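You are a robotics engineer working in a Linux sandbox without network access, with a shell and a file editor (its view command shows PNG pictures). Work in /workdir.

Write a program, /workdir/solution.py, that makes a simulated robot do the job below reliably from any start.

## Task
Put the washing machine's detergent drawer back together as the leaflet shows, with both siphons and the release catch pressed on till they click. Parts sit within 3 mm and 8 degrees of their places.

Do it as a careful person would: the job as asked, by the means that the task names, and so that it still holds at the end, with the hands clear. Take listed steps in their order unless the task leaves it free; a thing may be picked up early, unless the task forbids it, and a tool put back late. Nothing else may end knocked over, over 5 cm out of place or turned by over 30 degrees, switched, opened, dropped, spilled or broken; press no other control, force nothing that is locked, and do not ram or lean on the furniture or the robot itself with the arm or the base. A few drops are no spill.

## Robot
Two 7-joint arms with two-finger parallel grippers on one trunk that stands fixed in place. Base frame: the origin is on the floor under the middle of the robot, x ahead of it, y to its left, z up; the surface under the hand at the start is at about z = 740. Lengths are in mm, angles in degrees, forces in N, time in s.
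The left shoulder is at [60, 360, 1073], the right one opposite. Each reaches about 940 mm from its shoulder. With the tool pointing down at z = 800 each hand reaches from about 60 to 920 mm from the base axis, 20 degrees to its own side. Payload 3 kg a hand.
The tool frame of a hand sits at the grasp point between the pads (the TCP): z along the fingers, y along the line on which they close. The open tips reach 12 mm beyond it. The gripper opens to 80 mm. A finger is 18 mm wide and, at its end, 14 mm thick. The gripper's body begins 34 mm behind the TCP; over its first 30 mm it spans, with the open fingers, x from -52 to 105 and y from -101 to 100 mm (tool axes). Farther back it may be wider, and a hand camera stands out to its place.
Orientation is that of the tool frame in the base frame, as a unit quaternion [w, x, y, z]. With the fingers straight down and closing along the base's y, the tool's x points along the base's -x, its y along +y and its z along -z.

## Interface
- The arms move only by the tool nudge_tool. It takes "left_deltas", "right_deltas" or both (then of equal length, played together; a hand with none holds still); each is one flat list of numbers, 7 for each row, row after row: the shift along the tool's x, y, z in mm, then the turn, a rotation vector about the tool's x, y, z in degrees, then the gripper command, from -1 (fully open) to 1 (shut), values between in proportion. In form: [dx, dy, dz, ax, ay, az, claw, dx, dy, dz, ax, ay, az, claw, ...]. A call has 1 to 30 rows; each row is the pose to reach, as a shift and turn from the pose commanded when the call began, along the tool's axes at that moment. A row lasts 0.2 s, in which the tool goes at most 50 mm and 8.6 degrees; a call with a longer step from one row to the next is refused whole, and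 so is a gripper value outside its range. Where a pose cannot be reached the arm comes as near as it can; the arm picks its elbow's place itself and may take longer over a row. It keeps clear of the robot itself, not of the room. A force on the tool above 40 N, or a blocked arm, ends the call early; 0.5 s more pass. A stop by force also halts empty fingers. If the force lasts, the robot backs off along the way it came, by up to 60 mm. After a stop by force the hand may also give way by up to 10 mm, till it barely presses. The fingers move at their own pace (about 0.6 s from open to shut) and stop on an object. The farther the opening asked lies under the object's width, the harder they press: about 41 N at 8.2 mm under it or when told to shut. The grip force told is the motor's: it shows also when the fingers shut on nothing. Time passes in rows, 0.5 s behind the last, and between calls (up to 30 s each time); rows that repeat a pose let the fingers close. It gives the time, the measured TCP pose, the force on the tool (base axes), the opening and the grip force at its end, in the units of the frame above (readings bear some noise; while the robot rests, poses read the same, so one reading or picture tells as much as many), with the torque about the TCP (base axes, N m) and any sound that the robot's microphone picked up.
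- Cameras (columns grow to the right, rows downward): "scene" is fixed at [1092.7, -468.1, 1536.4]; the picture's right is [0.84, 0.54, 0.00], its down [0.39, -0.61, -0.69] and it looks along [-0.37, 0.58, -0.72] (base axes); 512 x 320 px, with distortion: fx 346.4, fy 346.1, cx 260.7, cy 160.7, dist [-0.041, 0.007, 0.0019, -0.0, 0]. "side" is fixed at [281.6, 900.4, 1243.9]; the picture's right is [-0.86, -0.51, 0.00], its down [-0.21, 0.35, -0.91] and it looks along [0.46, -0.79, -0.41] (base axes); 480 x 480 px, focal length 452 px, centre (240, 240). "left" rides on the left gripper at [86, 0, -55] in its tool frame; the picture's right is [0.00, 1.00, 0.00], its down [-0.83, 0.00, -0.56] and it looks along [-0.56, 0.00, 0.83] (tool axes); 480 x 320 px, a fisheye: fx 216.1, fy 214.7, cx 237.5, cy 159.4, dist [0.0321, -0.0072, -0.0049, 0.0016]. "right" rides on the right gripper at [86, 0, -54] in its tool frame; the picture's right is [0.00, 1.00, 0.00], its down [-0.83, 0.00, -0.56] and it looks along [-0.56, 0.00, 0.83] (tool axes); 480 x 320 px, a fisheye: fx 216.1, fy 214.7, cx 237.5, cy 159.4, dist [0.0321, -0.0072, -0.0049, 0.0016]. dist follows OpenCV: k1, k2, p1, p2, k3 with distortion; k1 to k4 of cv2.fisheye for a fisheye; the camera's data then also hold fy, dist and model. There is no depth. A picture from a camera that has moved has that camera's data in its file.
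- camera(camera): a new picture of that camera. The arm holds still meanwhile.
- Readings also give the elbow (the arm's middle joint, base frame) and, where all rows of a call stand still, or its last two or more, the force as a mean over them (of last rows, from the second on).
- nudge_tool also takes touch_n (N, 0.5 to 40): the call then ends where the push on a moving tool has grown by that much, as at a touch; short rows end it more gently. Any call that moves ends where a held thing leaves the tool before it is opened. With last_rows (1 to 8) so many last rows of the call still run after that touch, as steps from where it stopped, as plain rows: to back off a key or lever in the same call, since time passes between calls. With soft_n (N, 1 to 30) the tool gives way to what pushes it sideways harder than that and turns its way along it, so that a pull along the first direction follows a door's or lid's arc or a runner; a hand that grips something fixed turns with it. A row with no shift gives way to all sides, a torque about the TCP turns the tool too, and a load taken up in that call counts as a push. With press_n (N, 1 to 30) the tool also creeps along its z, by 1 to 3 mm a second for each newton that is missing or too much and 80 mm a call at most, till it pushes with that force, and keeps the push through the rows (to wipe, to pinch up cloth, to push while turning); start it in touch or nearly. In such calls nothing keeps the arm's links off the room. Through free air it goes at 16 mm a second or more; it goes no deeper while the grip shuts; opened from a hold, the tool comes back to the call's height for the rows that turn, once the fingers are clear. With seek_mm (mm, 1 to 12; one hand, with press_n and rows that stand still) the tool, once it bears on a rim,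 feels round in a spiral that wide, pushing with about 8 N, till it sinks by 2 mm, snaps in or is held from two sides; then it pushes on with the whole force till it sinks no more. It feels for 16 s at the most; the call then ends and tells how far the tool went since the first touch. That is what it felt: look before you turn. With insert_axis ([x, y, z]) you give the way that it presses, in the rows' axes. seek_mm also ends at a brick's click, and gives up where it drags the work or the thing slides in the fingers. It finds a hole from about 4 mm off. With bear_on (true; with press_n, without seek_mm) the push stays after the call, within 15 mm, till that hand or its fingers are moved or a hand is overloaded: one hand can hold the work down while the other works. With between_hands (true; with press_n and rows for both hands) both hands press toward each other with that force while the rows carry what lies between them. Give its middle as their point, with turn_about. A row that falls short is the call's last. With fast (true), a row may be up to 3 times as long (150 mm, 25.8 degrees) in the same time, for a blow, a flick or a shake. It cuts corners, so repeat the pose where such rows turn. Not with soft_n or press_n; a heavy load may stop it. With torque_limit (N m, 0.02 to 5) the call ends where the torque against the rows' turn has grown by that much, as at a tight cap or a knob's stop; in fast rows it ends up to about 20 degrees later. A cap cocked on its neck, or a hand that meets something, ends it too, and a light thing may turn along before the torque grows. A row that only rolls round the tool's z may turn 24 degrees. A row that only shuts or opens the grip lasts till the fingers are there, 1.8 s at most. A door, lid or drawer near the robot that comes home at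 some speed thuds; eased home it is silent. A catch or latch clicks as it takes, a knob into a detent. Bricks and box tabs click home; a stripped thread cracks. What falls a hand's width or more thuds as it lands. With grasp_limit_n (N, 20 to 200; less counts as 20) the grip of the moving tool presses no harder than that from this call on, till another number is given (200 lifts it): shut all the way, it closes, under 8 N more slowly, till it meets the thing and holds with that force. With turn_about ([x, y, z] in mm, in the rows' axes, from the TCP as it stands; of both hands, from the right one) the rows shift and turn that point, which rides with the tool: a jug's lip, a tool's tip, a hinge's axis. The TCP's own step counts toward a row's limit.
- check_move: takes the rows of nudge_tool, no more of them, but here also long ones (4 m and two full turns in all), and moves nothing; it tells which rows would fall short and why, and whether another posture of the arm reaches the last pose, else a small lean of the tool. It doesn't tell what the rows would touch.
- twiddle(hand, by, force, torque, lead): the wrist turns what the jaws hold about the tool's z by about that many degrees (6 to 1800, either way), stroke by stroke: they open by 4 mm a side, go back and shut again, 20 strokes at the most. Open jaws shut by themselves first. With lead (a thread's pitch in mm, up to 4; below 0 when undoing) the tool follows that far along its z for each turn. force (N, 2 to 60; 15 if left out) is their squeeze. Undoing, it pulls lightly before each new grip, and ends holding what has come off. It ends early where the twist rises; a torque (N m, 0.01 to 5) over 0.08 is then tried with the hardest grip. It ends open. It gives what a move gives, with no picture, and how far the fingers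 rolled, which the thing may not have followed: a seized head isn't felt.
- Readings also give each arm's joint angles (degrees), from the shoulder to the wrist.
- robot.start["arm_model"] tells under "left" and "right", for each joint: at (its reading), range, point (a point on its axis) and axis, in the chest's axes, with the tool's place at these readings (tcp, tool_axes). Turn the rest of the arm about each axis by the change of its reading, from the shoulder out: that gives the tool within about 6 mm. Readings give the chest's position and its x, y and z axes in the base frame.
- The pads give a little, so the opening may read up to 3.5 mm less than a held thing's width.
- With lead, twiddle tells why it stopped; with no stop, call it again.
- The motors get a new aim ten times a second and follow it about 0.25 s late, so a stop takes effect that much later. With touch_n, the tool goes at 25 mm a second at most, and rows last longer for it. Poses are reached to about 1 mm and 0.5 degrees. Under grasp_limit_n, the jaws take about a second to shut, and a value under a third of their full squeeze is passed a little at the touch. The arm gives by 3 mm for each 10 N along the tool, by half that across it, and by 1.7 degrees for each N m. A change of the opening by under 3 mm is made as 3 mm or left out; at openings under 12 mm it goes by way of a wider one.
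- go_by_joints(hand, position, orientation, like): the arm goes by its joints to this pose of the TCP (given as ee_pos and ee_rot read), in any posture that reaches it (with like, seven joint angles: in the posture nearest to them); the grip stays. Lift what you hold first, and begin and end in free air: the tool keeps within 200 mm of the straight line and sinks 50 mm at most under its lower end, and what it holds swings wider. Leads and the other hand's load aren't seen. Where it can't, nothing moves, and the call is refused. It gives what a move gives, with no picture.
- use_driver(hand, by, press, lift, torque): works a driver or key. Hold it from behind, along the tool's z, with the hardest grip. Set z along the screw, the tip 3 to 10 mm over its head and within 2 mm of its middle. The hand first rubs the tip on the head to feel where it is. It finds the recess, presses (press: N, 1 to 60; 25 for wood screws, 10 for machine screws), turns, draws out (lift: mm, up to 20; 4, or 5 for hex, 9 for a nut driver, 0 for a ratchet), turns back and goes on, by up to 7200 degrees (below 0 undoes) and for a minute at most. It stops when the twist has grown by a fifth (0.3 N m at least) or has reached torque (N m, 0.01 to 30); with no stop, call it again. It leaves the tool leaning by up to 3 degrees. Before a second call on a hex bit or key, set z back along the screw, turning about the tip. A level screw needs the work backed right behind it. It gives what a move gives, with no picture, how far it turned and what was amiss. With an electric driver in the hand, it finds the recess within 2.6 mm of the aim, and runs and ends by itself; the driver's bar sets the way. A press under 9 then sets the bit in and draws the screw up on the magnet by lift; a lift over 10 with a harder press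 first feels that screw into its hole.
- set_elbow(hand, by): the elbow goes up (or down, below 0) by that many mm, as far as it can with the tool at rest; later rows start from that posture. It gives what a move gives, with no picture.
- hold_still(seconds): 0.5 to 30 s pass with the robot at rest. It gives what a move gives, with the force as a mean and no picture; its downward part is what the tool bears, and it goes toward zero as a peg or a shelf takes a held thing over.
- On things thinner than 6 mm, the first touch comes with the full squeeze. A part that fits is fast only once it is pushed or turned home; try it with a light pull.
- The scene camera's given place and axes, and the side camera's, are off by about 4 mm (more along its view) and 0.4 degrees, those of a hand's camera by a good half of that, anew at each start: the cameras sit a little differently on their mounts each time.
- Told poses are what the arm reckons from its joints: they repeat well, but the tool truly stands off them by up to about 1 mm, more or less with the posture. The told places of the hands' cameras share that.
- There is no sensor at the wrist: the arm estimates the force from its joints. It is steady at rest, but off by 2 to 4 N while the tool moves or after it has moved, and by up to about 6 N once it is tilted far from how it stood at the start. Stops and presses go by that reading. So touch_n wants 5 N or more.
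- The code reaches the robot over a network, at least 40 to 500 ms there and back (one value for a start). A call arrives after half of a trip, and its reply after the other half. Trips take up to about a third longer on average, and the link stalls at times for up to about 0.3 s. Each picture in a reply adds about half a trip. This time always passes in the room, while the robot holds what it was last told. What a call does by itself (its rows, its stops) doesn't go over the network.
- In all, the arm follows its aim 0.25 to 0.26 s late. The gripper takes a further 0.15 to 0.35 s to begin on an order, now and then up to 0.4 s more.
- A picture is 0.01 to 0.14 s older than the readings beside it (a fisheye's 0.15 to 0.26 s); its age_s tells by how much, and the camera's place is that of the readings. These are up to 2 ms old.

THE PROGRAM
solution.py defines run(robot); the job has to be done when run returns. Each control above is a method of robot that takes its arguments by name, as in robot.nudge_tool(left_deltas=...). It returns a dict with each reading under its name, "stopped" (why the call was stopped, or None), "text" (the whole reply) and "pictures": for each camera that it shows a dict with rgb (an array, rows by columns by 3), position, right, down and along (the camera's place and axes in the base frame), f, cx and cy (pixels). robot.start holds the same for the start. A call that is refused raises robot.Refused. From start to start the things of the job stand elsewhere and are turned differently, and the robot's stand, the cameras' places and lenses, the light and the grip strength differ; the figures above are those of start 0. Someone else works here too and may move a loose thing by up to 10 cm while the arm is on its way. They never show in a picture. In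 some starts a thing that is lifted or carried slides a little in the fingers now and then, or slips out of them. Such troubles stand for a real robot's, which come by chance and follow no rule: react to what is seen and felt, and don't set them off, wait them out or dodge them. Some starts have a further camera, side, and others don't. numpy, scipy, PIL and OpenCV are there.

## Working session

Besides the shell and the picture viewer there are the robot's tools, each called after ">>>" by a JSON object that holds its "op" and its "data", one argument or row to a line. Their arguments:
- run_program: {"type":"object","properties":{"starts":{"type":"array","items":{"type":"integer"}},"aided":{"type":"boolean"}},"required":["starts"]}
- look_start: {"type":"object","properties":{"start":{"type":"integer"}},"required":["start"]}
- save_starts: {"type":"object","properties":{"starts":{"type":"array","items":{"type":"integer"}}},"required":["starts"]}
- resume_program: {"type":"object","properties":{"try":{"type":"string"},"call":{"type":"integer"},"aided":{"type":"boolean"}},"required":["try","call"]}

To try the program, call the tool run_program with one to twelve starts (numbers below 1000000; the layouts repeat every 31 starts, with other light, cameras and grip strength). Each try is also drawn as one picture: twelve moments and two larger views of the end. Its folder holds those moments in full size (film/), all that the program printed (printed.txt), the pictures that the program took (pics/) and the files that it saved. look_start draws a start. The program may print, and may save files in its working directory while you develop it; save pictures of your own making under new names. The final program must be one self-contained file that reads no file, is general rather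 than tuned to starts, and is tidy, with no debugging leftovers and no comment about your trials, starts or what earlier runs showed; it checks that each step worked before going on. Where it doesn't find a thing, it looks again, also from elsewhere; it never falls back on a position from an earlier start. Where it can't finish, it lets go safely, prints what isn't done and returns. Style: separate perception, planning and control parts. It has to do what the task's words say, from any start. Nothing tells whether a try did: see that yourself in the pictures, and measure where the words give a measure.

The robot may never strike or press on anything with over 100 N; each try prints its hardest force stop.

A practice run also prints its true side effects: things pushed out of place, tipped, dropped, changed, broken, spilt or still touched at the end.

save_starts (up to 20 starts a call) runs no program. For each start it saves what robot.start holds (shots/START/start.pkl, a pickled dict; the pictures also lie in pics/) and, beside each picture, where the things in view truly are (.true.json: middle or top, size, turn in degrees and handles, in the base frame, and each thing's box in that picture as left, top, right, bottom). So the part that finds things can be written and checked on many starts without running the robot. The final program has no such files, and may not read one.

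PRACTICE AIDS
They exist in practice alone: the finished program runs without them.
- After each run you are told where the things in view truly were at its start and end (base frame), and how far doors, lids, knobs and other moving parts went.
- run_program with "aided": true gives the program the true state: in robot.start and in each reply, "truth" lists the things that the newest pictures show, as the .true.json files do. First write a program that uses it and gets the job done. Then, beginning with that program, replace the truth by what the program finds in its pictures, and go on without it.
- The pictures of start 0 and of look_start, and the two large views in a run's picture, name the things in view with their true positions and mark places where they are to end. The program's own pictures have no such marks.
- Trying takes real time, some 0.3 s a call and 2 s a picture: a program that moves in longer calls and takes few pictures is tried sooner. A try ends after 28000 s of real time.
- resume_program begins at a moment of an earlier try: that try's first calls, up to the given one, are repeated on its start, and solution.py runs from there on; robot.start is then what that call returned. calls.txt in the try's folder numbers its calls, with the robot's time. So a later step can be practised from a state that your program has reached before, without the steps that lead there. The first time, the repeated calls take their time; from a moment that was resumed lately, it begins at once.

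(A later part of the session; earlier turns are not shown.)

```bash
cd /workdir && cat src/25_search.py src/27_scene.py
```

```text
class Patch:
    """A level piece of the room as one view shows it: how far each cell speaks for a tint or against it.

    others are (shape, pose, tint) of known things. Cells on those of a like tint or of none say nothing,
    and cells on the rest say nothing against it."""
    NEUTRAL = 0.4

    def __init__(self, view, tint, centre, half, cell, others):
        self.eye, self.centre, self.cell = view.eye, np.asarray(centre, float), cell
        grid = level_grid(centre, half, cell)
        self.size = grid.shape[:2]
        coarse = cv2.resize(grid, None, fx=1 / 3, fy=1 / 3, interpolation=cv2.INTER_AREA)
        distance, height = np.linalg.norm(self.eye - coarse, axis=2), self.eye[2] - self.centre[2]
        seen = view.sees(coarse.reshape(-1, 3), margin=4).reshape(distance.shape) & (height > 0.27 * distance)
        weight = seen * (height / 250 * (250 / distance) ** 3).clip(0, 1.5)
        self.weight = cv2.resize(weight.astype(np.float32), self.size[::-1])
        self.value = sample(view.share(tint), view.project(grid)[0]) / np.float32(255) - self.NEUTRAL
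        for shape, pose, other in others:
            if np.linalg.norm(apply(pose, shape.middle) - centre) < shape.radius + np.max(half) * 1.5 + 100:
                covered = cv2.dilate(self.silhouette(shape, pose, self.size), np.ones((3, 3), np.uint8)) > 0
                alike = other is None or not View.TINTS[tint].isdisjoint(View.TINTS[other])
                self.weight[covered & ((self.value < 0) | alike)] = 0

    def silhouette(self, shape, pose, size):
        mask = np.zeros(size, np.uint8)
        for hull in shape.hulls:
            rays = apply(pose, hull) - self.eye
            points = self.eye + rays * (self.centre[2] - self.eye[2]) / np.minimum(rays[:, 2:], -5)
            cells = (points - self.centre)[:, :2] / self.cell + (np.array(size[::-1]) - 1) / 2
            cv2.fillConvexPoly(mask, cv2.convexHull(np.round(cells.clip(-3000, 3000) * 8).astype(np.int32)), 1, shift=3)
        return mask


@dataclass
class Guess:
    """A pose of a thing, with the evidence of its tint, how much more of that tint its silhouette shows than the
    margin around it, the part of its edges that the pictures show, and the part that has its tint on the inside."""
    pose: np.ndarray
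    evidence: float
    contrast: float = 0.0
    edges: float = 0.0
    skin: float = 0.0

    @property
    def merit(self):
        return self.evidence * (self.edges * self.skin + 0.02) ** 2

    @property
    def sound(self):
        return self.contrast > 0.25 and self.edges > 0.3


def patches_around(thing, poses, reach, views, others, grain=1.0):
    """What the views show within reach of a thing, with the cells' size and how many of them the thing may cover."""
    shape, corners = thing.shape, np.vstack([apply(pose, thing.shape.corners) for pose in poses])
    cell = grain * max(1.2, shape.radius / 35)
    half = int((shape.radius + np.ptp(corners[:, 2])) / cell)
    patches = [Patch(view, thing.tint, apply(poses[0], shape.middle), (half + np.ceil(reach / cell)) * cell, cell, others)
               for view in views if view.project(corners)[1].any()]
    return patches, cell, 2 * half + 1


def slide(thing, poses, reach, views, others, rises=(0,), grain=1.0):
    """For each of some poses with nearly the same middle, the best guess within reach of it and at one of the rises over it."""
    patches, cell, size = patches_around(thing, poses, reach, views, others, grain)
    parallaxes = [[np.round((patch.eye - patch.centre)[1::-1] / (patch.eye[2] - patch.centre[2] - rise) * rise / cell).astype(int)
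                   for patch in patches] for rise in rises]
    guesses = []
    for pose in poses:
        masks = [patch.silhouette(thing.shape, pose, (size, size)).astype(np.float32) for patch in patches]
        maps = [cv2.matchTemplate(patch.value * patch.weight, mask, cv2.TM_CCORR) for patch, mask in zip(patches, masks)]
        evidence = np.array([sum((np.roll(*pair, (0, 1)) for pair in zip(maps, row)), np.zeros((1, 1))) for row in parallaxes])
        level, *cells = np.unravel_index(evidence.argmax(), evidence.shape)
        row, column = (np.array(cells) - evidence.shape[1] // 2) * cell
        guesses.append(Guess(shift(column, row, rises[level]) @ pose, evidence.max() * cell ** 2))
    return guesses


def appraise(thing, pose, views, others):
    """How well the views' tints agree with a thing at pose."""
    patches, cell, _ = patches_around(thing, [pose], 8, views, others)
    sums = np.zeros((2, 2))
    for patch in patches:
        outside = cv2.distanceTransform(1 - patch.silhouette(thing.shape, pose, patch.size), cv2.DIST_L2, 3)
        for k, cells in enumerate((outside == 0, (outside > 2) & (outside < 7))):
            sums[k] += patch.weight[cells] @ (patch.value[cells] + Patch.NEUTRAL), patch.weight[cells].sum()
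    inner, outer = sums[:, 0] / (sums[:, 1] + 5)
    return Guess(pose, (sums[0, 0] - Patch.NEUTRAL * sums[0, 1]) * cell ** 2, inner - outer)


def poll(tint, low, high, height, views, others, cell):
    """A level grid between the corners low and high, and how far the views agree that each point shows the tint."""
    centre, half = (*np.add(low, high) / 2, height), np.abs(np.subtract(high, low)) / 2 + cell
    patches = [Patch(view, tint, centre, half, cell, others) for view in views]
    return level_grid(centre, half, cell), sum(p.value * p.weight for p in patches) / (sum(p.weight for p in patches) + 0.1)


def table_top(views):
    """The near right and the far left corner of the table."""
    grid, votes = poll("table", (280, -950), (1100, 950), TABLE, views, [], 10)
    xs, ys = grid[0, :, 0], grid[:, 0, 1]
    off_x = xs[np.percentile(votes[np.abs(ys) < 400], 70, axis=0) < 0.1]
    off_y = ys[np.percentile(votes[:, (xs > 440) & (xs < 900)], 65, axis=1) < 0.1]
    return (np.array([off_x[off_x < 500].max(initial=xs[0]), off_y[off_y < -400].max(initial=ys[0])]),
            np.array([xs[-1], off_y[off_y > 400].min(initial=ys[-1])]))


def blobs(thing, low, high, heights, views, others):
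    """A few places between the corners low and high, at those heights, where the views agree best on the thing's tint."""
    cell, places = 6, []
    grids, votes = zip(*(poll(thing.tint, low, high, TABLE + height, views, others, cell) for height in heights))
    grids = np.array(grids)
    votes = np.array([cv2.GaussianBlur(np.maximum(level, -0.1), (0, 0), 0.25 * thing.shape.radius / cell) for level in votes])
    while len(places) < 3 and votes.max() > 0.02:
        places.append(grids[np.unravel_index(votes.argmax(), votes.shape)])
        votes[np.linalg.norm((grids - places[-1])[..., :2], axis=3) < thing.shape.radius + 15] = -1
    return places


def best_views(views, place, count=3):
    """The views that show the surroundings of a place best."""
    points = place + 25 * circle(8)
    return sorted(views, key=lambda view: np.linalg.norm(view.eye - place) / (view.sees(points).mean() + 0.01))[:count]


def spun(pose, shape, angle, axis=Z):
    """The pose turned about an axis through the shape's middle."""
    middle = apply(pose, shape.middle)
    return shift(middle) @ turn(axis, angle) @ shift(-middle) @ pose


def on_level(shape, pose, play=5.0, tilt=0.2):
    """The unknown pose of a thing that rests about at pose."""
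    pivot = shift(apply(pose, shape.middle))
    return Unknown(pivot, (play, play, max(0.8, 2 * tilt), tilt, tilt, play), inverse(pivot) @ pose, shape)


def upright(pose):
    """The nearest pose that stands level on the table."""
    return shift(*pose[:2, 3], TABLE) @ turn(Z, heading(pose[:3, 0]))


def polish(thing, pose, views, others, play=5.0, tilt=0.2):
    """The guess that comes of fitting the thing's edges, beginning at pose."""
    body = on_level(thing.shape, pose, play, tilt)
    fit([body], views, others, spans=(6, 5, 4, 3, 2, 1.5, 1.5))
    guess = appraise(thing, body.pose, views, others)
    shares = []
    for view in views:
        points, _, across, contour, _ = thing.shape.outline(apply(inverse(body.pose), view.eye))
        points = apply(body.pose, points - 1.5 * across * contour[:, None])
        shares += list(sample(view.share(thing.tint), view.project(points[None])[0])[0][view.sees(points, others)])
    guess.edges, guess.skin = body.quality, np.mean(shares or 0) / 255
    return guess


def bore_side(pose, view, others):
    """Above zero where the view shows a siphon's bore at its bottom, below zero where at its top.

    An end has the bore if it gets lighter outward, on nearly all sides, at the bore's radius rather than at its rim."""
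    side = 1 if apply(inverse(pose), view.eye)[2] < 0 else -1
    end = (0, 0, SIPHON.size[2] * (side < 0))
    offset = view.eye - apply(pose, end)
    facing = -side * unit(offset) @ pose[:3, 2]
    if facing < 0.5 or view.sees(apply(pose, end + 7 * circle(16)), others).mean() < 0.9:
        return 0.0
    centres = level_grid(end, 1.5, 0.75).reshape(-1, 1, 3)
    rings = np.array([sample(view.lab, view.project(apply(pose, centres + r * circle(16)))[0])[..., 0] for r in (3.5, 6, 7.5)])
    inner, outer = np.diff(rings, axis=0) / (rings[1:] + 5)
    step = np.percentile(inner - 0.6 * np.maximum(outer, 0), 30, axis=1).max()
    LAST.append(("bore", side, facing, np.linalg.norm(offset), step))
    return side * np.clip(step / 0.06 - 1, -1, 1) * min(1, facing * 250 / np.linalg.norm(offset)) ** 3


def refine(thing, pose, reach, views, others):
    """The best guess for a thing that lies within reach of pose and is turned by a few degrees at most."""
    guesses = slide(thing, [spun(pose, thing.shape, angle) for angle in range(-9, 10, 3)], reach, views, others)
    return polish(thing, max(guesses, key=lambda guess: guess.evidence).pose, views, others)


def search(thing, place, views, others):
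    """The best guess for a thing that rests near place, in any of its ways."""
    shape, guesses = thing.shape, []
    for k, rest in enumerate(thing.rests):
        pose = shift(*place[:2], TABLE + (0 if thing.stands or k else SLOT_FLOOR)) @ rest
        span = 360 / thing.fold if abs(rest[2, 2]) > 0.999 else 360
        found = slide(thing, [spun(pose, shape, a) for a in np.arange(0, span, 12)], 0.6 * shape.radius + 8, views, others)
        best = int(np.argmax([guess.evidence for guess in found]))
        guesses += [found[best], found[best - len(found) // 2]] if span == 360 else [found[best]]
    most = max(guess.evidence for guess in guesses)
    results = [refine(thing, guess.pose, 0.1 * shape.radius + 3, views, others) for guess in guesses if guess.evidence > 0.7 * most]
    return max(results, key=lambda guess: guess.merit, default=None)




def search_askew(thing, place, views, others):
    """Guesses for a thing near place that may lie in any way, on or against other things."""
    shape, downs = thing.shape, sphere(100)
    tilts = [tipping(down) @ shift(-shape.middle) for down in downs[heading(downs.T) % 360 < 360 / thing.fold]]
    poses = [shift(*place[:2], TABLE + 26) @ turn(Z, angle) @ tilt for tilt in tilts for angle in range(0, 360, 15)]
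    found = slide(thing, poses, shape.radius + 10, views, others, rises=range(-20, 33, 4), grain=2)
    starts, guesses = [], []
    for guess in sorted(found, key=lambda guess: -guess.evidence):
        if len(starts) < 14 and not any(apart(guess.pose @ twin, start)[1] < 28 for start in starts for twin in thing.twins):
            starts.append(guess.pose)
    for pose in starts:
        for angle in (9, 5):
            poses = [pose, *(spun(pose, shape, angle, axis) for axis in sphere(16))]
            pose = max(slide(thing, poses, 8, views, others, rises=(0, -2, 2, -4, 4)), key=lambda guess: guess.evidence).pose
        guesses.append(polish(thing, pose, views, others, tilt=3))
    return guesses


def overlap(thing, pose, solids):
    """How deep a thing at pose would stick in the table or in other solids."""
    fixed = Blocks.join([shape.blocks(place) for shape, place, *_ in solids])
    gaps = thing.shape.blocks(pose @ np.array(thing.twins)).gaps(fixed, 2).min(1)
    return max(0, -gaps.max(), TABLE - apply(pose, thing.shape.corners)[:, 2].min())
class Scene:
    """What is known about the things on the table; a thing's pose is None while it is lost."""

    def __init__(self):
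        self.shell, self.parts, self.block, self.leaflet = catalogue()
        self.things = [self.shell, *sorted([*self.parts, self.block], key=lambda t: (t.tint == "pale", -t.shape.radius))]
        self.seated = {}
        self.low, self.high = np.array([420.0, -750.0]), np.array([1100.0, 750.0])

    @property
    def due(self):
        """The part whose turn it is."""
        return next((part for part in self.parts if part not in self.seated), None)

    def load(self, thing):
        """The thing and what goes along with it."""
        return [thing, *(self.seated if thing is self.shell else ())]

    @staticmethod
    def rests_on(thing, other):
        """Whether a thing's middle is over or within the other."""
        offset = apply(inverse(other.pose), thing.middle) - other.shape.middle
        return np.all(np.abs(offset[:2]) < other.shape.size[:2] / 2)

    def solids(self, *without):
        """The shape, pose and tint of each known thing."""
        solids = [(t.shape, t.pose, t.tint) for t in self.things if t.pose is not None and t not in without]
        if self.leaflet.pose is not None:
            solids += [(LEAFLET_BOARD, self.leaflet.pose @ LEAFLET_LEAN, None), (LEAFLET_FOOT, self.leaflet.pose, None)]
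        return solids

    def backdrop(self, *without):
        """The solids, the coloured discs in the shell and the floor around the table."""
        (x, right), left = self.low + 10, self.high[1] - 10
        floor = Shape([(x - 150, x, right, left, -1, 0), (x - 150, 1200, right - 150, right, -1, 0), (x - 150, 1200, left, left + 150, -1, 0)])
        others = [*self.solids(*without), (floor, shift(0, 0, TABLE), None)]
        if self.shell.pose is not None and self.shell not in without:
            others += [(DISC, self.shell.pose @ part.seat, part.tint) for part in self.parts if part.shape is SIPHON]
        return others

    def put(self, thing, pose):
        """Notes a thing's pose; the shell takes its seated parts along."""
        thing.pose = pose
        if thing is self.shell:
            for part, seat in self.seated.items():
                part.pose = None if pose is None else pose @ seat

    def chart(self, views):
        """Finds the table's edges, the leaflet and all the things, and how the cameras sit on their mounts."""
        cameras = list(dict.fromkeys(view.camera for view in views))
        for camera in cameras:
            camera.calibrate([view for view in views if view.camera is camera])
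        self.low, self.high = table_top(views)
        guesses = [guess for y in (-260, 0, 260) for guess in
                   slide(self.leaflet, [shift(970, y, TABLE) @ turn(Z, a) for a in range(-21, 22, 3)], 130, views, [])]
        face = on_level(LEAFLET_FACE, max(guesses, key=lambda guess: guess.evidence).pose @ LEAFLET_LEAN, play=15)
        fit([face], views, spans=(14, 12, 10, 8, 6, 4, 3, 2))
        self.leaflet.pose = face.pose @ inverse(LEAFLET_LEAN)
        for things in (self.things[:2], self.things[2:]):
            for thing in things:
                self.locate(thing, views)
            known = [thing for thing in self.things if thing.pose is not None]
            bodies = [on_level(thing.shape, thing.pose) for thing in known]
            fit([face, *bodies], views, spans=(5, 4, 3, 2, 1.5),
                cameras=[*(view.own for view in views), *(camera.mount for camera in cameras)])
            self.leaflet.pose = face.pose @ inverse(LEAFLET_LEAN)
            for thing, body in zip(known, bodies):
                thing.pose = body.pose

    def sightings(self, thing, views, centre=None, reach=170, heights=(8, 22, 36, 50)):
        """Where the views may show a thing, around centre or on the whole table."""
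        low, high = self.low + 15, self.high - 15
        if centre is not None:
            low, high = np.maximum(low, centre[:2] - reach), np.minimum(high, centre[:2] + reach)
        return blobs(thing, low, high, heights, views, self.backdrop(thing))

    def locate(self, thing, views, centre=None):
        """Looks for a thing that rests on the table in one of its usual ways. Returns whether it was found."""
        others, guesses = self.backdrop(thing), []
        for place in self.sightings(thing, views, centre, heights=[min(thing.shape.middle[2], 30)]):
            guess = search(thing, place, best_views(views, place), others)
            LAST.append(guess)
            if guess and guess.sound:
                guesses.append(guess)
                if guess.edges > 0.45:
                    break
        if guesses:
            self.put(thing, max(guesses, key=lambda guess: guess.merit).pose)
            thing.facing = 0.0
        return bool(guesses)

    def scrutinise(self, part, views, place):
        """Looks for a part that may lie in any way in close views of a place. Returns whether it was found."""
        others, solids = self.backdrop(part), self.solids(part)
        place, *_ = *self.sightings(part, views, place, 40), place
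        usual = search(part, place, views, others)
        guesses = [guess for guess in (usual, *search_askew(part, place, views, others)) if guess and guess.sound]
        merits = [guess.merit * (1.3 if guess is usual else 1) / (1 + (overlap(part, guess.pose, solids) / 4) ** 2) for guess in guesses]
        LAST.extend([usual, *(guesses[k] for k in np.argsort(merits)[::-1][:3])])
        if guesses:
            part.pose, part.facing = guesses[np.argmax(merits)].pose, 0.0
            self._orient(part, views, others)
        return bool(guesses)

    def doubts(self, thing, views):
        """Whether the views have a thing's place in sight, and don't show it there."""
        others, points = self.backdrop(thing), apply(thing.pose, thing.shape.corners)
        views = [view for view in best_views(views, thing.middle) if view.sees(points, others, 0).mean() > 0.4]
        if not views or np.linalg.norm(views[0].eye - thing.middle) > 420:
            return False
        guess = polish(thing, thing.pose, views, others, play=1.5)
        LAST.append(guess)
        return not guess.sound

    @staticmethod
    def _orient(thing, views, others):
        """Weighs which way round a reversible thing is, and reverses its pose if need be."""
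        if thing.reversal is not None:
            thing.facing = min(thing.facing + sum(bore_side(thing.pose, view, others) for view in views), 1.5)
            if thing.facing < 0:
                thing.pose, thing.facing = thing.pose @ thing.reversal, -thing.facing

    def track(self, thing, view):
        """Renews a thing's pose from a close view. Returns whether that shows it about where it was."""
        others = self.backdrop(thing)
        guess, moved = polish(thing, thing.pose, [view], others, play=1.5), refine(thing, thing.pose, 20, [view], others)
        LAST.extend([guess, moved])
        if moved.sound and moved.edges > guess.edges + 0.12:
            guess = moved
        if guess.edges < 0.27:
            return False
        self.put(thing, guess.pose)
        self._orient(thing, [view], others)
        return True

    def gauge(self, hold, tool, views):
        """Measures how a thing sits in the hand from its own camera's view and, given a second view, where the shell is.

        Returns whether they show clearly."""
        thing, with_shell = hold.thing, len(views) > 1
        others = self.solids(thing, *([self.shell] if with_shell else []))
        bodies = [on_level(SHELL, upright(self.shell.pose))] if with_shell else []
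        cameras = [view.own for view in views[1:]]
        if with_shell:
            fit(bodies, views, [*others, (thing.shape, tool @ hold.grasp)], spans=(8, 6, 4))
            fit(bodies, views, [*others, (thing.shape, tool @ hold.grasp)], spans=(4, 3, 2), cameras=cameras)
        around = [*others, *((body.shape, body.pose) for body in bodies)]

        def attempt(side, drop, play):
            slid = inverse(tool) @ shift(side * np.cross(Z, tool[:3, 1]) - drop * Z) @ tool
            body = Unknown(tool, (play, 0.3, play, 0.5, play + 0.5, 0.5), slid @ hold.grasp, thing.shape)
            fit([body], views, around, spans=(3 + play / 2, 3, 2, 1.5))
            return body
        held = attempt(0, 0, 1)
        slides = [attempt(side, drop, 4) for side in ((0,) if held.quality > 0.45 else (0, -5, 5)) for drop in range(-3, 16, 3)]
        slid = max(slides, key=lambda body: body.quality)
        LAST.append((held.quality, slid.quality))
        bodies.insert(0, slid if slid.quality > held.quality + 0.06 else held)
        fit(bodies, views, others, spans=(2, 1.5, 1.5, 1.2), cameras=cameras)
        LAST.append([(round(b.quality, 2), b.count, b.delta.round(1), b.spread.round(1)) for b in bodies] + [c.delta.round(1) for c in cameras])
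        if min(body.quality for body in bodies) < 0.25:
            return False
        thing.pose = bodies[0].pose
        self._orient(thing, views, around)
        hold.grasp = inverse(tool) @ thing.pose
        if with_shell:
            self.put(self.shell, bodies[1].pose)
        return True

    def misfit(self, part, seat, views):
        """How far a released part is from its seat, in mm and degrees; None if the views don't show it near there."""
        shell, others = on_level(SHELL, upright(self.shell.pose)), self.solids(part, self.shell)
        cameras = [view.own for view in views[1:]]
        fit([shell], views, [*others, (part.shape, self.shell.pose @ seat)], spans=(6, 4, 3, 2), cameras=cameras)
        starts = [on_level(part.shape, raised(shell.pose @ seat, height), 1, 1) for height in np.arange(0, part.entry + 3, 3.5)]
        for start in starts:
            fit([start], views, [*others, (SHELL, shell.pose)], spans=(3, 2, 1.5))
        body = max(starts, key=lambda start: start.quality + 0.06 * (start is starts[0]))
        fit([body, shell], views, others, spans=(2, 1.5, 1.5), cameras=cameras)
        LAST.append([round(b.quality, 2) for b in starts])
        LAST.append([(round(b.quality, 2), b.count, b.delta.round(1), b.spread.round(1)) for b in (body, shell)])
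        if min(body.quality, shell.quality) < 0.25:
            return None
        self.put(self.shell, shell.pose)
        part.pose = body.pose
        return apart(shell.pose @ seat @ shift(part.shape.middle), body.pose @ shift(part.shape.middle))


LAST=[]
```

```bash
cd /workdir && cat src/30_kinematics.py src/40_planner.py
```

```text
# ======================================================================================
# Planning
# ======================================================================================

HAND_GAPS = np.array([1.2] * FINGER_BOXES + [3.5] * 5 + [8.0] * 2)
LINK_GAP = 15.0


class Setback(Exception):
    """A step did not work out; the job looks again and plans anew."""


class Arm:
    """The kinematics of one arm, for many joint vectors or poses at a time."""
    RELAXED = np.array([0, 10, 0, 115, 0, 55, 0.0])
    STIFFNESS = np.array([0.05, 0, 1, 0, 0.25, 0, 0])
    STRETCHED = 26.0

    def __init__(self, model, chest):
        self.reference, self.limits = np.array(model["at"]), np.array(model["range"])
        self.points, self.axes = apply(chest, model["point"]), unit(model["axis"]) @ chest[:3, :3].T
        self.tool = chest @ frame(Rotation.from_matrix(np.transpose(model["tool_axes"])).as_matrix(), model["tcp"])
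        self.shoulder, elbow, wrist = self.points[[1, 3, 5]]

        def link(index, start, end, side, half_width, half_depth):
            along = unit(end - start)
            side = unit(side - along * (side @ along))
            pose = frame(np.column_stack([along, side, np.cross(along, side)]), (start + end) / 2)
            half = np.linalg.norm(end - start) / 2
            return index, pose, Shape([(-half, half, -half_width, half_width, -half_depth, half_depth)])
        forearm, offset = unit(wrist - elbow), unit(np.cross(self.axes[5], self.axes[6]))
        offset *= np.sign(offset @ (self.points[6] - wrist))
        self.links = [link(2, self.shoulder, elbow + 60 * unit(elbow - self.shoulder), self.axes[3], 110, 75),
                      link(4, elbow - 60 * forearm, wrist + 50 * forearm, self.axes[5], 115, 55),
                      link(5, wrist - 45 * offset, wrist + 135 * offset, self.axes[5], 55, 65)]

    def chain(self, joints):
        """How each link has moved from the reference posture, as an array (n, 7, 4, 4)."""
        turns = np.radians(np.atleast_2d(joints) - self.reference)[..., None] * self.axes
        moves = np.tile(np.eye(4), (*turns.shape[:2], 1, 1))
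        moves[..., :3, :3] = Rotation.from_rotvec(turns.reshape(-1, 3)).as_matrix().reshape(-1, 7, 3, 3)
        moves[..., :3, 3] = self.points - np.einsum("nkij,kj->nki", moves[..., :3, :3], self.points)
        for k in range(1, 7):
            moves[:, k] = moves[:, k - 1] @ moves[:, k]
        return moves

    def forward(self, joints):
        return self.chain(joints)[:, 6] @ self.tool

    def solids(self, joints):
        """The links' shapes, each with its pose or poses."""
        moves = self.chain(joints).reshape(*np.shape(joints), 4, 4)
        return [(shape, moves[..., k, :, :] @ pose) for k, pose, shape in self.links]

    def _guess(self, poses):
        joints = np.tile(self.RELAXED, (len(poses), 1))
        joints[:, 0] = self.axes[0, 2] * heading((poses[:, :3, 3] - 150 * poses[:, :3, 2] - self.shoulder).T)
        change = self.forward(joints)[:, :3, :3].transpose(0, 2, 1) @ poses[:, :3, :3]
        roll = heading((change[:, 0, 0] + change[:, 1, 1], change[:, 1, 0] - change[:, 0, 1]))
        middle = self.limits[6].mean()
        joints[:, 6] = middle + wrap(roll * np.sign(self.axes[6] @ self.tool[:3, 2]) - middle)
        return joints

    def solve(self, poses, seeds=None, margin=8, relaxed=True):
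        """Joint angles for tool poses, relaxed or near the seeds, and which poses they reach with a margin to their limits."""
        joints = self._guess(poses) if seeds is None else np.array(seeds, float)
        low, high = self.limits.T + [[margin], [-margin]]
        low[3] = self.STRETCHED + margin
        for iteration in range(24):
            moves = self.chain(joints)
            tool = moves[:, 6] @ self.tool
            axes = np.einsum("nkij,kj->nki", moves[..., :3, :3], self.axes)
            points = np.einsum("nkij,kj->nki", moves[..., :3, :3], self.points) + moves[..., :3, 3]
            jacobian = np.concatenate([np.cross(axes, tool[:, None, :3, 3] - points) / 300, axes], 2)
            turned = Rotation.from_matrix(poses[:, :3, :3] @ tool[:, :3, :3].transpose(0, 2, 1)).as_rotvec()
            error = np.c_[(poses[:, :3, 3] - tool[:, :3, 3]) / 300, turned]
            solver = jacobian @ np.linalg.inv(jacobian.transpose(0, 2, 1) @ jacobian + 1e-3 * np.eye(6))
            ease = np.radians(self.RELAXED - joints) * self.STIFFNESS * (relaxed and iteration < 16)
            step = ease + np.einsum("nki,ni->nk", solver, error - np.einsum("nki,nk->ni", jacobian, ease))
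            step /= np.maximum(1, np.abs(step).max(1, keepdims=True) / 0.4)
            joints = np.clip(joints + np.degrees(step), low, high)
        return joints, np.linalg.norm(error, axis=1) < 0.004

    def discomfort(self, joints):
        """The cost of postures that are near a joint's limit, stretched out or twisted."""
        room = np.minimum(joints - self.limits[:, 0], self.limits[:, 1] - joints)
        limits = np.exp((22 - room) / 9).sum(1)
        return limits + (np.maximum(65 - joints[:, 3], 0) / 22) ** 2 + (joints[:, 2] / 70) ** 2 + (joints[:, 4] / 100) ** 2


@dataclass
class Hold:
    """A thing in a hand: grasp is its pose in the tool's frame."""
    hand: str
    thing: Thing
    grasp: np.ndarray
    width: float


@dataclass
class Way:
    """Where a thing goes next with one of some grasps: home to its seat, into a taker's hold, or else onto the table."""
    cost: float = np.inf
    index: int = None
    pose: np.ndarray = None
    home: bool = False
    taker: Hold = None


def slant(tools, widths):
    """The cost of each tool pose's tilt; infinite where the hand would touch the table."""
    tilt = np.degrees(np.arccos(np.clip(-tools[:, 2, 2], -1, 1)))
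    free = tilt < 75
    free[free] = (hand_blocks(tools[free], np.broadcast_to(widths, len(tools))[free]).lowest() > TABLE + HAND_GAPS).all(1)
    return np.where(free, (tilt / 30) ** 2, np.inf)


def span(width, skew):
    """How far apart the fingers have to be around a pinch of that width if they stand askew to it."""
    return (width + 20 * np.sqrt(1 - skew[1, 1] ** 2)) / skew[1, 1]


def lowest(costs, count):
    """The indices of the lowest finite costs."""
    return np.argsort(costs)[:min(count, np.isfinite(costs).sum())]


def cheapest(bounds, extra, slack=0.3, batch=120):
    """The least of bounds + extra(indices) and its index; extra is asked only where the bounds leave hope."""
    order = lowest(bounds, 25 * batch)
    best = np.inf, None
    for start in range(0, len(order), batch):
        chunk = order[start:start + batch]
        if bounds[chunk[0]] + slack >= best[0]:
            break
        costs = bounds[chunk] + extra(chunk)
        best = min(best, (costs.min(), chunk[costs.argmin()]), key=lambda pair: pair[0])
    return best


def as_blocks(solids):
    return Blocks.join([shape.blocks(pose) for shape, pose, *_ in solids])


def keeps_off(moving, fixed, margin, least=5.0):
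    """Whether boxes on their way stay margin away from the fixed ones, or about as far as at the way's ends."""
    gaps = moving.gaps(fixed).min(1)
    return gaps.min() >= np.clip(min(gaps[0], gaps[-1]) - 2, least, margin)


class Planner:
    """Chooses grasps, places, viewpoints and routes that the arms can reach without touching anything."""
    RELAY, HANDOVER, TOPPLE = 5.0, 20.0, 45.0
    MEETINGS = np.array([shift(560, 0, 950) @ turn(Z, yaw) @ turn(X, roll) @ turn(Y, -pitch) @ DOWN
                         for yaw, roll, pitch in itertools.product((-30, 0, 30), (-20, 0, 20), (0, 30, 60))])
    LEVELS = np.array([0, 5, 25, 50, 75, 100, 130, 160, 200, 250])
    # Where no grasp is free, the hand may stand off one: its fingers turn the part as they close.
    SKEWS = ([np.eye(4)],
             [twist((x, 0, 0, lean, 0, slew)) for x, lean, slew in ((4, 0, 0), (-4, 0, 0), (0, 12, 0), (0, -12, 0), (0, 0, 12), (0, 0, -12))],
             [twist((x, 0, 0, lean, 0, slew)) for x in (-4, 0, 4) for lean, slew in ((22, 0), (-22, 0), (0, 24), (0, -24))])
    PARKING = {"left": shift(400, 430, 1040) @ DOWN, "right": shift(400, -430, 1040) @ DOWN}

    def __init__(self, rig, scene):
        self.rig, self.scene = rig, scene
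        self.parked = {}
        for hand, pose in self.PARKING.items():
            arm = rig.arms[hand]
            self.parked[hand] = as_blocks([(gripper(WIDEST), pose), (gripper(WIDEST), raised(pose, -140)),
                                           *arm.solids(arm.solve(pose[None])[0][0])])
        self.shunned, self.ignored = {hand: [] for hand in HANDS}, []

    def obstacles(self, *without):
        """The things on the table, and a wall a little beyond either of its sides."""
        walls = [(WALL, shift(0, edge + np.sign(edge) * (115 + WALL.size[1] / 2), 0)) for edge in (self.scene.low[1], self.scene.high[1])]
        return as_blocks([*self.scene.solids(*without, *self.ignored), *walls])

    def remoteness(self, hand, points):
        """The cost of working at points with an upright tool."""
        distance = np.linalg.norm(points[..., :2] - self.rig.arms[hand].shoulder[:2], axis=-1)
        return (np.maximum(distance - 660, 0) / 50) ** 2 + (np.maximum(420 - distance, 0) / 50) ** 2

    def strain(self, hand, tools, widths, obstacles, room=0.0):
        """The cost of each tool pose for crowding and for the arm's posture; infinite where it can't be taken."""
        arm, costs = self.rig.arms[hand], np.full(len(tools), np.inf)
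        gaps = hand_blocks(tools, widths).gaps(obstacles) - HAND_GAPS - room
        index = np.flatnonzero(gaps.min(1) > 0)
        if len(index):
            joints, reached = arm.solve(tools[index])
            links = as_blocks(arm.solids(joints))
            reached &= np.minimum(links.gaps(obstacles), links.lowest() - TABLE).min(1) > LINK_GAP
            reached &= Blocks.join([links, gripper(WIDEST).blocks(tools[index])]).gaps(self.parked[opposite(hand)]).min(1) > 35
            costs[index] = np.where(reached, arm.discomfort(joints) + 1.5 * np.exp(-gaps[index] / HAND_GAPS).max(1), np.inf)
        for pose in self.shunned[hand]:
            near = np.linalg.norm(tools[:, :2, 3] - pose[:2, 3], axis=1) < 30
            costs += 6 * (near & (np.linalg.norm(tools[:, :3, :3] - pose[:3, :3], axis=(1, 2)) < 0.6))
        return costs

    def efforts(self, thing, hand, pose, skew=np.eye(4)):
        """The cost of each of a thing's grasps while it is at pose, and the twin of that pose which gives it.

        The hand comes from above; skew is how it stands off the grasp, in its own frame."""
        grasps, obstacles = thing.grasps, self.obstacles(thing)
        tools = (pose @ np.array(thing.twins)[:, None] @ grasps.tools @ skew).reshape(-1, 4, 4)
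        widths = np.tile(span(grasps.widths, skew), thing.fold)
        costs = np.where(widths <= WIDEST - 2 * PLAY, slant(tools, widths), np.inf)
        for height in (0, 10, 22):
            free = np.flatnonzero(np.isfinite(costs))
            gaps = hand_blocks(raised(tools[free], height), widths[free]).gaps(thing.shape.blocks(pose), 2)
            costs[free[gaps.min(1) < 0.5]] = np.inf
        free = np.isfinite(costs)
        costs[free] += self.strain(hand, tools[free], widths[free], obstacles)
        costs = costs.reshape(thing.fold, -1)
        return costs.min(0), costs.argmin(0)

    def shell_places(self):
        """Places for the shell at which each part's hand reaches the seat, and their costs; the first is where it is."""
        scene, shell, here = self.scene, self.scene.shell, upright(self.scene.shell.pose)
        steps = np.array(list(itertools.product(np.arange(460, 761, 20), np.arange(-200, 201, 20), np.arange(-90, 91, 15))))
        steps = np.vstack([np.zeros(3), steps - (*here[:2, 3], 0)])

        def outline(share):
            poses = np.tile(here, (len(steps), 1, 1))
            poses[:, :3, :3] = Rotation.from_rotvec(share * steps[:, 2:] * Z, degrees=True).as_matrix() @ here[:3, :3]
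            poses[:, :2, 3] += share * steps[:, :2]
            return poses, DRAWER.blocks(poses).gaps(self.obstacles(shell, *scene.seated), 90)[:, 0]
        poses, gaps = outline(1)
        front = (poses[:, 0, :3] @ DRAWER.corners.T).min(1) + poses[:, 0, 3]
        costs = np.where((gaps > 20) & (front > scene.low[0] + 10), ((90 - gaps) / 35) ** 2, np.inf)
        costs[0] = ((90 - gaps[0]) / 35) ** 2 - 3
        costs += np.linalg.norm(steps / (150, 150, 90), axis=1)
        costs += 3 * (np.min([outline(share)[1] for share in (0.3, 0.55, 0.8)], 0) < np.minimum(15, gaps[0] - 1))
        for part in scene.parts:
            if part not in scene.seated:
                far = np.array([self.remoteness(hand, (poses @ part.seat)[:, :3, 3]) for hand in HANDS])
                own = np.argmin([self.remoteness(hand, part.middle) for hand in HANDS]) if part.pose is not None else 0
                costs += np.minimum(far[own], far.min(0) + self.RELAY) if part.stands else 2 * far[own]
        best = np.r_[0, 1 + np.argsort(costs[1:])[:60]]
        return poses[best], costs[best]

    def worth_moving_shell(self):
        return self.shell_places()[1].argmin() > 0

    def spots(self, part, hand, origin):
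        """A few free places on the table at which the hand may put a part down, and their costs."""
        scene, radius = self.scene, part.shape.radius
        spots = level_grid((600, 0, TABLE), (160, 440), 20).reshape(-1, 3)
        spots = spots[((spots[:, :2] > scene.low + radius + 40) & (spots[:, :2] < scene.high - radius - 40)).all(1)]
        gaps = DISC.blocks(np.array([shift(spot) for spot in spots])).gaps(self.obstacles(part), 200)[:, 0] - radius
        costs = np.where(gaps > 10, (np.maximum(120 - gaps, 0) / 55) ** 2, np.inf)
        costs += (np.linalg.norm(spots - origin, axis=1) + np.linalg.norm(spots - scene.shell.middle, axis=1)) / 400
        if part is not scene.due and scene.due.pose is not None:
            costs += (np.maximum(250 + radius - np.linalg.norm(spots - scene.due.middle, axis=1), 0) / 40) ** 2
        ranks, best = costs + self.remoteness(hand, spots), []
        for _ in range(4):
            best.append(ranks.argmin())
            ranks[np.linalg.norm(spots - spots[best[-1]], axis=1) < 110] = np.inf
        return spots[best], costs[best]

    def relays(self, part, hand, origin):
        """Poses on the table at which the hand may put a part down, and the cost of getting it from each to its seat."""
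        grasps, obstacles = part.grasps, self.obstacles(part)
        rests = part.rests[0 if part.stands else 1:]
        resting = np.array([slant(raised(rest, TABLE) @ grasps.tools, grasps.widths) for rest in rests])
        seated = {h: 2 * self.efforts(part, h, self.scene.shell.pose @ part.seat)[0] for h in HANDS}
        left = (resting + np.min(list(seated.values()), 0) + grasps.costs).min(1) + self.RELAY
        for _ in range(3):
            relayed = (resting + left[:, None]).min(0) + self.RELAY
            left = np.minimum(left, (resting + relayed + grasps.costs).min(1) + self.RELAY)
        spots, merits = self.spots(part, hand, origin)
        places = np.array([shift(spot) @ turn(Z, angle) for spot in spots for angle in range(0, 360, 30)])
        poses, costs = [], []
        for rest, slants in zip(rests, resting):
            onward = np.full(len(places), np.inf)
            for h in HANDS:
                totals = slants + grasps.costs + np.minimum(seated[h], relayed)
                best = np.argsort(totals)[:6]
                strains = self.strain(h, (places[:, None] @ rest @ grasps.tools[best]).reshape(-1, 4, 4),
                                      np.tile(grasps.widths[best], len(places)), obstacles)
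                onward = np.minimum(onward, (strains.reshape(len(places), -1) + totals[best]).min(1))
            poses.append(places @ rest)
            costs.append(onward + np.repeat(merits, 12) + self.RELAY)
        return np.concatenate(poses), np.concatenate(costs)

    def _handover(self, part, hand, tools, widths, costs):
        """The cheapest way to pass a part in the air to the other hand, in a hold that gets it home."""
        other, grasps, obstacles = opposite(hand), part.grasps, self.obstacles(part)
        seated = 2 * self.efforts(part, other, self.scene.shell.pose @ part.seat)[0] + grasps.costs
        best = lowest(seated, 240 // part.fold)
        takes = (np.array(part.twins)[:, None] @ grasps.tools[best]).reshape(-1, 4, 4)
        best, mine = np.tile(best, part.fold), lowest(costs, 120)

        def passage(tool, width):
            return Blocks.join([hand_blocks(tool @ shift(0, 0, -back), width) for back in (0, 15, 35)])
        taking = passage(takes, grasps.widths[best])
        gaps = np.array([taking.gaps(passage(tools[[k]], widths[k])[0], 12).min(1) for k in mine]).reshape(len(mine), -1)
        bounds = np.where(gaps > 2.5, costs[mine, None] + seated[best] + (12 - gaps) / 3, np.inf)
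        bounds[:, taking.gaps(part.shape.blocks(np.eye(4)), 2).min(1) < 0.5] = np.inf
        pairs = np.unravel_index(lowest(bounds.ravel(), 120), bounds.shape)
        way = Way()
        for k, j, bound in zip(mine[pairs[0]], pairs[1], bounds[pairs] + self.HANDOVER):
            if bound + 1 > way.cost:
                break
            left, right = (tools[k], takes[j])[::1 if hand == "left" else -1]
            across = unit(right[:3, 2] - left[:3, 2])
            side = unit(np.cross(across, left[:3, 2] + right[:3, 2] + 0.01 * left[:3, 0]))
            poses = self.MEETINGS @ inverse(frame(np.c_[side, across, np.cross(side, across)], (left + right)[:3, 3] / 2))
            totals = bound + self.strain(hand, poses @ tools[k], widths[k], obstacles, room=30)
            totals += self.strain(other, poses @ takes[j], grasps.widths[best[j]], obstacles, room=30)
            if totals.min() < way.cost:
                way = Way(totals.min(), k, poses[totals.argmin()], taker=Hold(other, part, inverse(takes[j]), grasps.widths[best[j]]))
        return way

    def _topple(self, part, hand, tools, widths, costs, origin):
        """The cheapest way to set a part on the table just as it is held, and let it come to rest as it will."""
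        spots, merits = self.spots(part, hand, origin)
        angles, obstacles, way = range(0, 360, 30), self.obstacles(part), Way()
        for k in lowest(costs, 12):
            held = DOWN @ inverse(tools[k])
            height = max(-apply(held, part.shape.corners)[:, 2].min(), 15)
            placed = np.array([shift(spot + height * Z) @ turn(Z, angle) @ DOWN for spot in spots for angle in angles])
            totals = self.strain(hand, placed, widths[k], obstacles) + np.repeat(merits, len(angles)) + costs[k] + self.TOPPLE
            if totals.min() < way.cost:
                way = Way(totals.min(), k, placed[totals.argmin()] @ inverse(tools[k]))
        return way

    def _onward(self, thing, hand, tools, widths, costs, origin, aside=False):
        """The cheapest way on for a thing that the hand holds with one of some grasps."""
        obstacles = self.obstacles(*self.scene.load(thing))

        def best_of(poses, remaining, weight=1, home=False):
            placed = (poses[:, None] @ tools).reshape(-1, 4, 4)
            each = np.tile(widths, len(poses))
            bounds = (remaining[:, None] + costs).ravel() + weight * slant(placed, each)
            cost, index = cheapest(bounds, lambda chunk: weight * self.strain(hand, placed[chunk], each[chunk], obstacles))
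            return Way() if index is None else Way(cost, index % len(tools), poses[index // len(tools)], home)
        if thing is self.scene.shell:
            poses, remaining = self.shell_places()
            return best_of(poses[1:], remaining[1:])
        due = thing is self.scene.due and not aside
        seats = self.scene.shell.pose @ thing.seat @ np.array(thing.twins)
        ways = [best_of(seats, np.zeros(thing.fold), 2, True) if due else Way()]

        def dearer_than(extra):
            return min(way.cost for way in ways) > costs.min() + extra + 2
        if dearer_than(self.RELAY):
            ways.append(best_of(*self.relays(thing, hand, origin)))
        if due and dearer_than(self.HANDOVER):
            ways.append(self._handover(thing, hand, tools, widths, costs))
        if dearer_than(self.TOPPLE):
            ways.append(self._topple(thing, hand, tools, widths, costs, origin))
        return min(ways, key=lambda way: way.cost)

    def _best_grasp(self, thing, skews):
        grasps, best = thing.grasps, (np.inf, None)
        for hand in sorted(HANDS, key=lambda hand: self.remoteness(hand, thing.middle)):
            costs, twins = map(np.array, zip(*(self.efforts(thing, hand, thing.pose, skew) for skew in skews)))
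            which, costs = costs.argmin(0), costs.min(0) + grasps.costs
            free = np.flatnonzero(costs < best[0])
            if len(free):
                way = self._onward(thing, hand, grasps.tools[free], grasps.widths[free], costs[free], thing.middle)
                if way.cost < best[0]:
                    k = free[way.index]
                    best = way.cost, (Hold(hand, thing, inverse(grasps.tools[k]), grasps.widths[k]),
                                      thing.pose @ thing.twins[twins[which[k], k]], skews[which[k]])
        return best[1]

    def choose_grasp(self, thing):
        """The hold with which a thing gets to its place most easily, the twin of its pose that the hold refers to,
        and the hand's skew. None if it can't be taken."""
        return next(filter(None, (self._best_grasp(thing, skews) for skews in self.SKEWS)), None)

    def blocker(self, thing):
        """A neighbour that can be taken, and without which the thing could be."""
        scene = self.scene
        loose = [other for other in (*scene.parts, scene.shell) if other not in (thing, *scene.seated) and other.pose is not None]
        for other in sorted(loose, key=lambda other: (other is scene.shell, np.linalg.norm(other.middle - thing.middle))):
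            if np.linalg.norm(other.middle - thing.middle) < other.shape.radius + 180 and not scene.rests_on(thing, other):
                self.ignored = scene.load(other)
                freed, self.ignored = self.choose_grasp(thing), []
                if freed and self.choose_grasp(other):
                    return other
        raise Setback(f"no hand can take the {thing.name} to its place")

    def opening(self, hold, tool, skew):
        """The widest opening of up to 14 mm a side with which the fingers get around the thing."""
        widths = np.minimum(span(hold.width, skew) + np.array([17, 10, 5, 0]), WIDEST - 2 * PLAY)
        gaps = hand_blocks(np.array([tool] * len(widths)), widths).gaps(self.obstacles())[:, :FINGER_BOXES]
        return widths[((gaps > 3).all(1) | (widths == widths[-1])).argmax()] + 2 * PLAY

    def choose_way(self, hold, aside=False):
        """Where a held thing goes next; aside keeps to the table."""
        origin = self.rig.tool(hold.hand)[:3, 3]
        way = self._onward(hold.thing, hold.hand, inverse(hold.grasp)[None], np.array([hold.width]), np.zeros(1), origin, aside)
        if way.pose is None:
            raise Setback(f"there is no place for the {hold.thing.name}")
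        return way

    def retreat(self, hand, length):
        """The pose to which the empty hand backs off with most room: upward, along its fingers, or in between."""
        tool, obstacles = self.rig.tool(hand), self.obstacles()
        ways = unit([Z, Z - tool[:3, 2], -tool[:3, 2], -tool[:3, 2] - 0.25 * Z])
        paths = np.array([[shift(share * length * way) @ tool for share in (0.1, 0.2, 0.4, 0.7, 1)] for way in ways])
        rooms = [gripper(self.rig.asked[hand]).blocks(path).gaps(obstacles, 2.5).min(1).clip(max=2.5).sum() for path in paths]
        return paths[np.argmax(rooms - 0.2 * np.arange(len(ways))), -1]

    def viewpoints(self, hand, points, distances, elevations, rolls, solids):
        """Tool poses from which the hand's camera looks at the points, its eyes there, and a cost for each."""
        target, tools, eyes, costs = points.mean(0), [], [], []
        other = self.rig.limbs(opposite(hand))
        solids = [*solids, *other]
        for distance, elevation, roll, azimuth in itertools.product(distances, elevations, rolls, range(0, 360, 15)):
            camera = shift(target) @ turn(Z, azimuth) @ turn(X, -90 - elevation) @ turn(Z, 180 + roll) @ shift(0, 0, -distance)
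            tools.append(camera @ inverse(self.rig.cameras[hand].told))
            eyes.append(camera[:3, 3])
            costs.append(distance / 100 + 6 * (1 - unhidden(points, eyes[-1], solids, 0).mean()))
        tools = np.array(tools)
        costs = np.array(costs) + 0.5 * slant(tools, WIDEST - 2 * PLAY)
        free = np.isfinite(costs)
        obstacles = Blocks.join([self.obstacles(), as_blocks(other)])
        costs[free] += 0.5 * self.strain(hand, tools[free], WIDEST - 2 * PLAY, obstacles, room=25)
        return tools, np.array(eyes), costs

    def _straight(self, hand, start, end, bow):
        """Tool poses and postures along a line that bows toward the shoulder, with the wrist kept from winding up."""
        arm = self.rig.arms[hand]
        first, last = self.rig.joints(hand), arm.solve(end[None])[0][0]
        winding = np.unwrap(heading(np.array([start, *arm.forward(np.linspace(first, last, 24)), end])[:, :3, 1].T), period=360)
        spin, way = winding[-1] - winding[0], end[:3, 3] - start[:3, 3]
        lean = Rotation.from_matrix((turn(Z, -spin) @ end @ inverse(start))[:3, :3]).as_rotvec(degrees=True)
        shares = np.linspace(0, 1, 2 + int(max(np.linalg.norm(way) / 15, (abs(spin) + np.linalg.norm(lean)) / 5)))
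        path = np.array([frame((turn(Z, s * spin) @ turn(lean, s) @ start)[:3, :3], start[:3, 3] + s * way) for s in shares])
        path[:, :2, 3] += bow * np.sin(np.pi * shares)[:, None] * unit(arm.shoulder[:2] - path[:, :2, 3].mean(0))
        joints, reached = arm.solve(path, first + shares[:, None] * (last - first), margin=2, relaxed=False)
        return path, joints, reached.all()

    def _swing(self, hand, start, end, goal):
        """Tool poses and postures on the way by the joints from start to end, from where the goal is reached at ease."""
        arm = self.rig.arms[hand]
        seeds = [self.rig.joints(hand), arm.solve(goal[None])[0][0]]
        ends, reached = arm.solve(np.array([start, end]), seeds, margin=2, relaxed=False)
        joints = np.linspace(*ends, 2 + int(np.ptp(ends, axis=0).max() / 3))
        return arm.forward(joints), joints, reached.all()

    def routes(self, hand, goal, opening, hold=None):
        """Clear ways to the goal that lead up, across and down, the best first.

        Each is given as the tool poses on the way across and, if the arm is to go by its joints, the posture at its end."""
        arm, start, heavy = self.rig.arms[hand], self.rig.tool(hand), hold and hold.thing is self.scene.shell
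        things, other = self.obstacles(*(self.scene.load(hold.thing) if hold else [])), as_blocks(self.rig.limbs(opposite(hand)))
        hand_shape = gripper(max(self.rig.opening(hand), opening))

        def load(path):
            return as_blocks([(hand_shape, path), *([(hold.thing.shape, path @ hold.grasp)] if hold else [])])
        distance, angle = apart(start, goal)
        bows = (0, 100, -100) if heavy else (0, None, 100) if distance < 150 and angle < 50 else (None, 0, 100, -100, 200)
        for bow, level in itertools.product(bows, min(start[2, 3], goal[2, 3]) + self.LEVELS):
            first, last = (raised(pose, max(0, level - pose[2, 3])) for pose in (start, goal))
            path, joints, reached = self._swing(hand, first, last, goal) if bow is None else self._straight(hand, first, last, bow)
            moving, links = load(path), as_blocks(arm.solids(joints))
            if not reached or moving.lowest().min() < TABLE + (4 if heavy else 45 if bow is None else 20):
                continue
            if moving.gaps(things).min() < 40 if bow is None else not keeps_off(moving, things, 20):
                continue
            whole = np.concatenate([np.linspace(start, first, 8), path, np.linspace(last, goal, 8)])
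            if keeps_off(load(whole), other, 25, 0) and keeps_off(links, things, LINK_GAP) and keeps_off(links, other, 10, -10):
                yield [first, *path[1:-1], last], joints[-1] if bow is None else None
```

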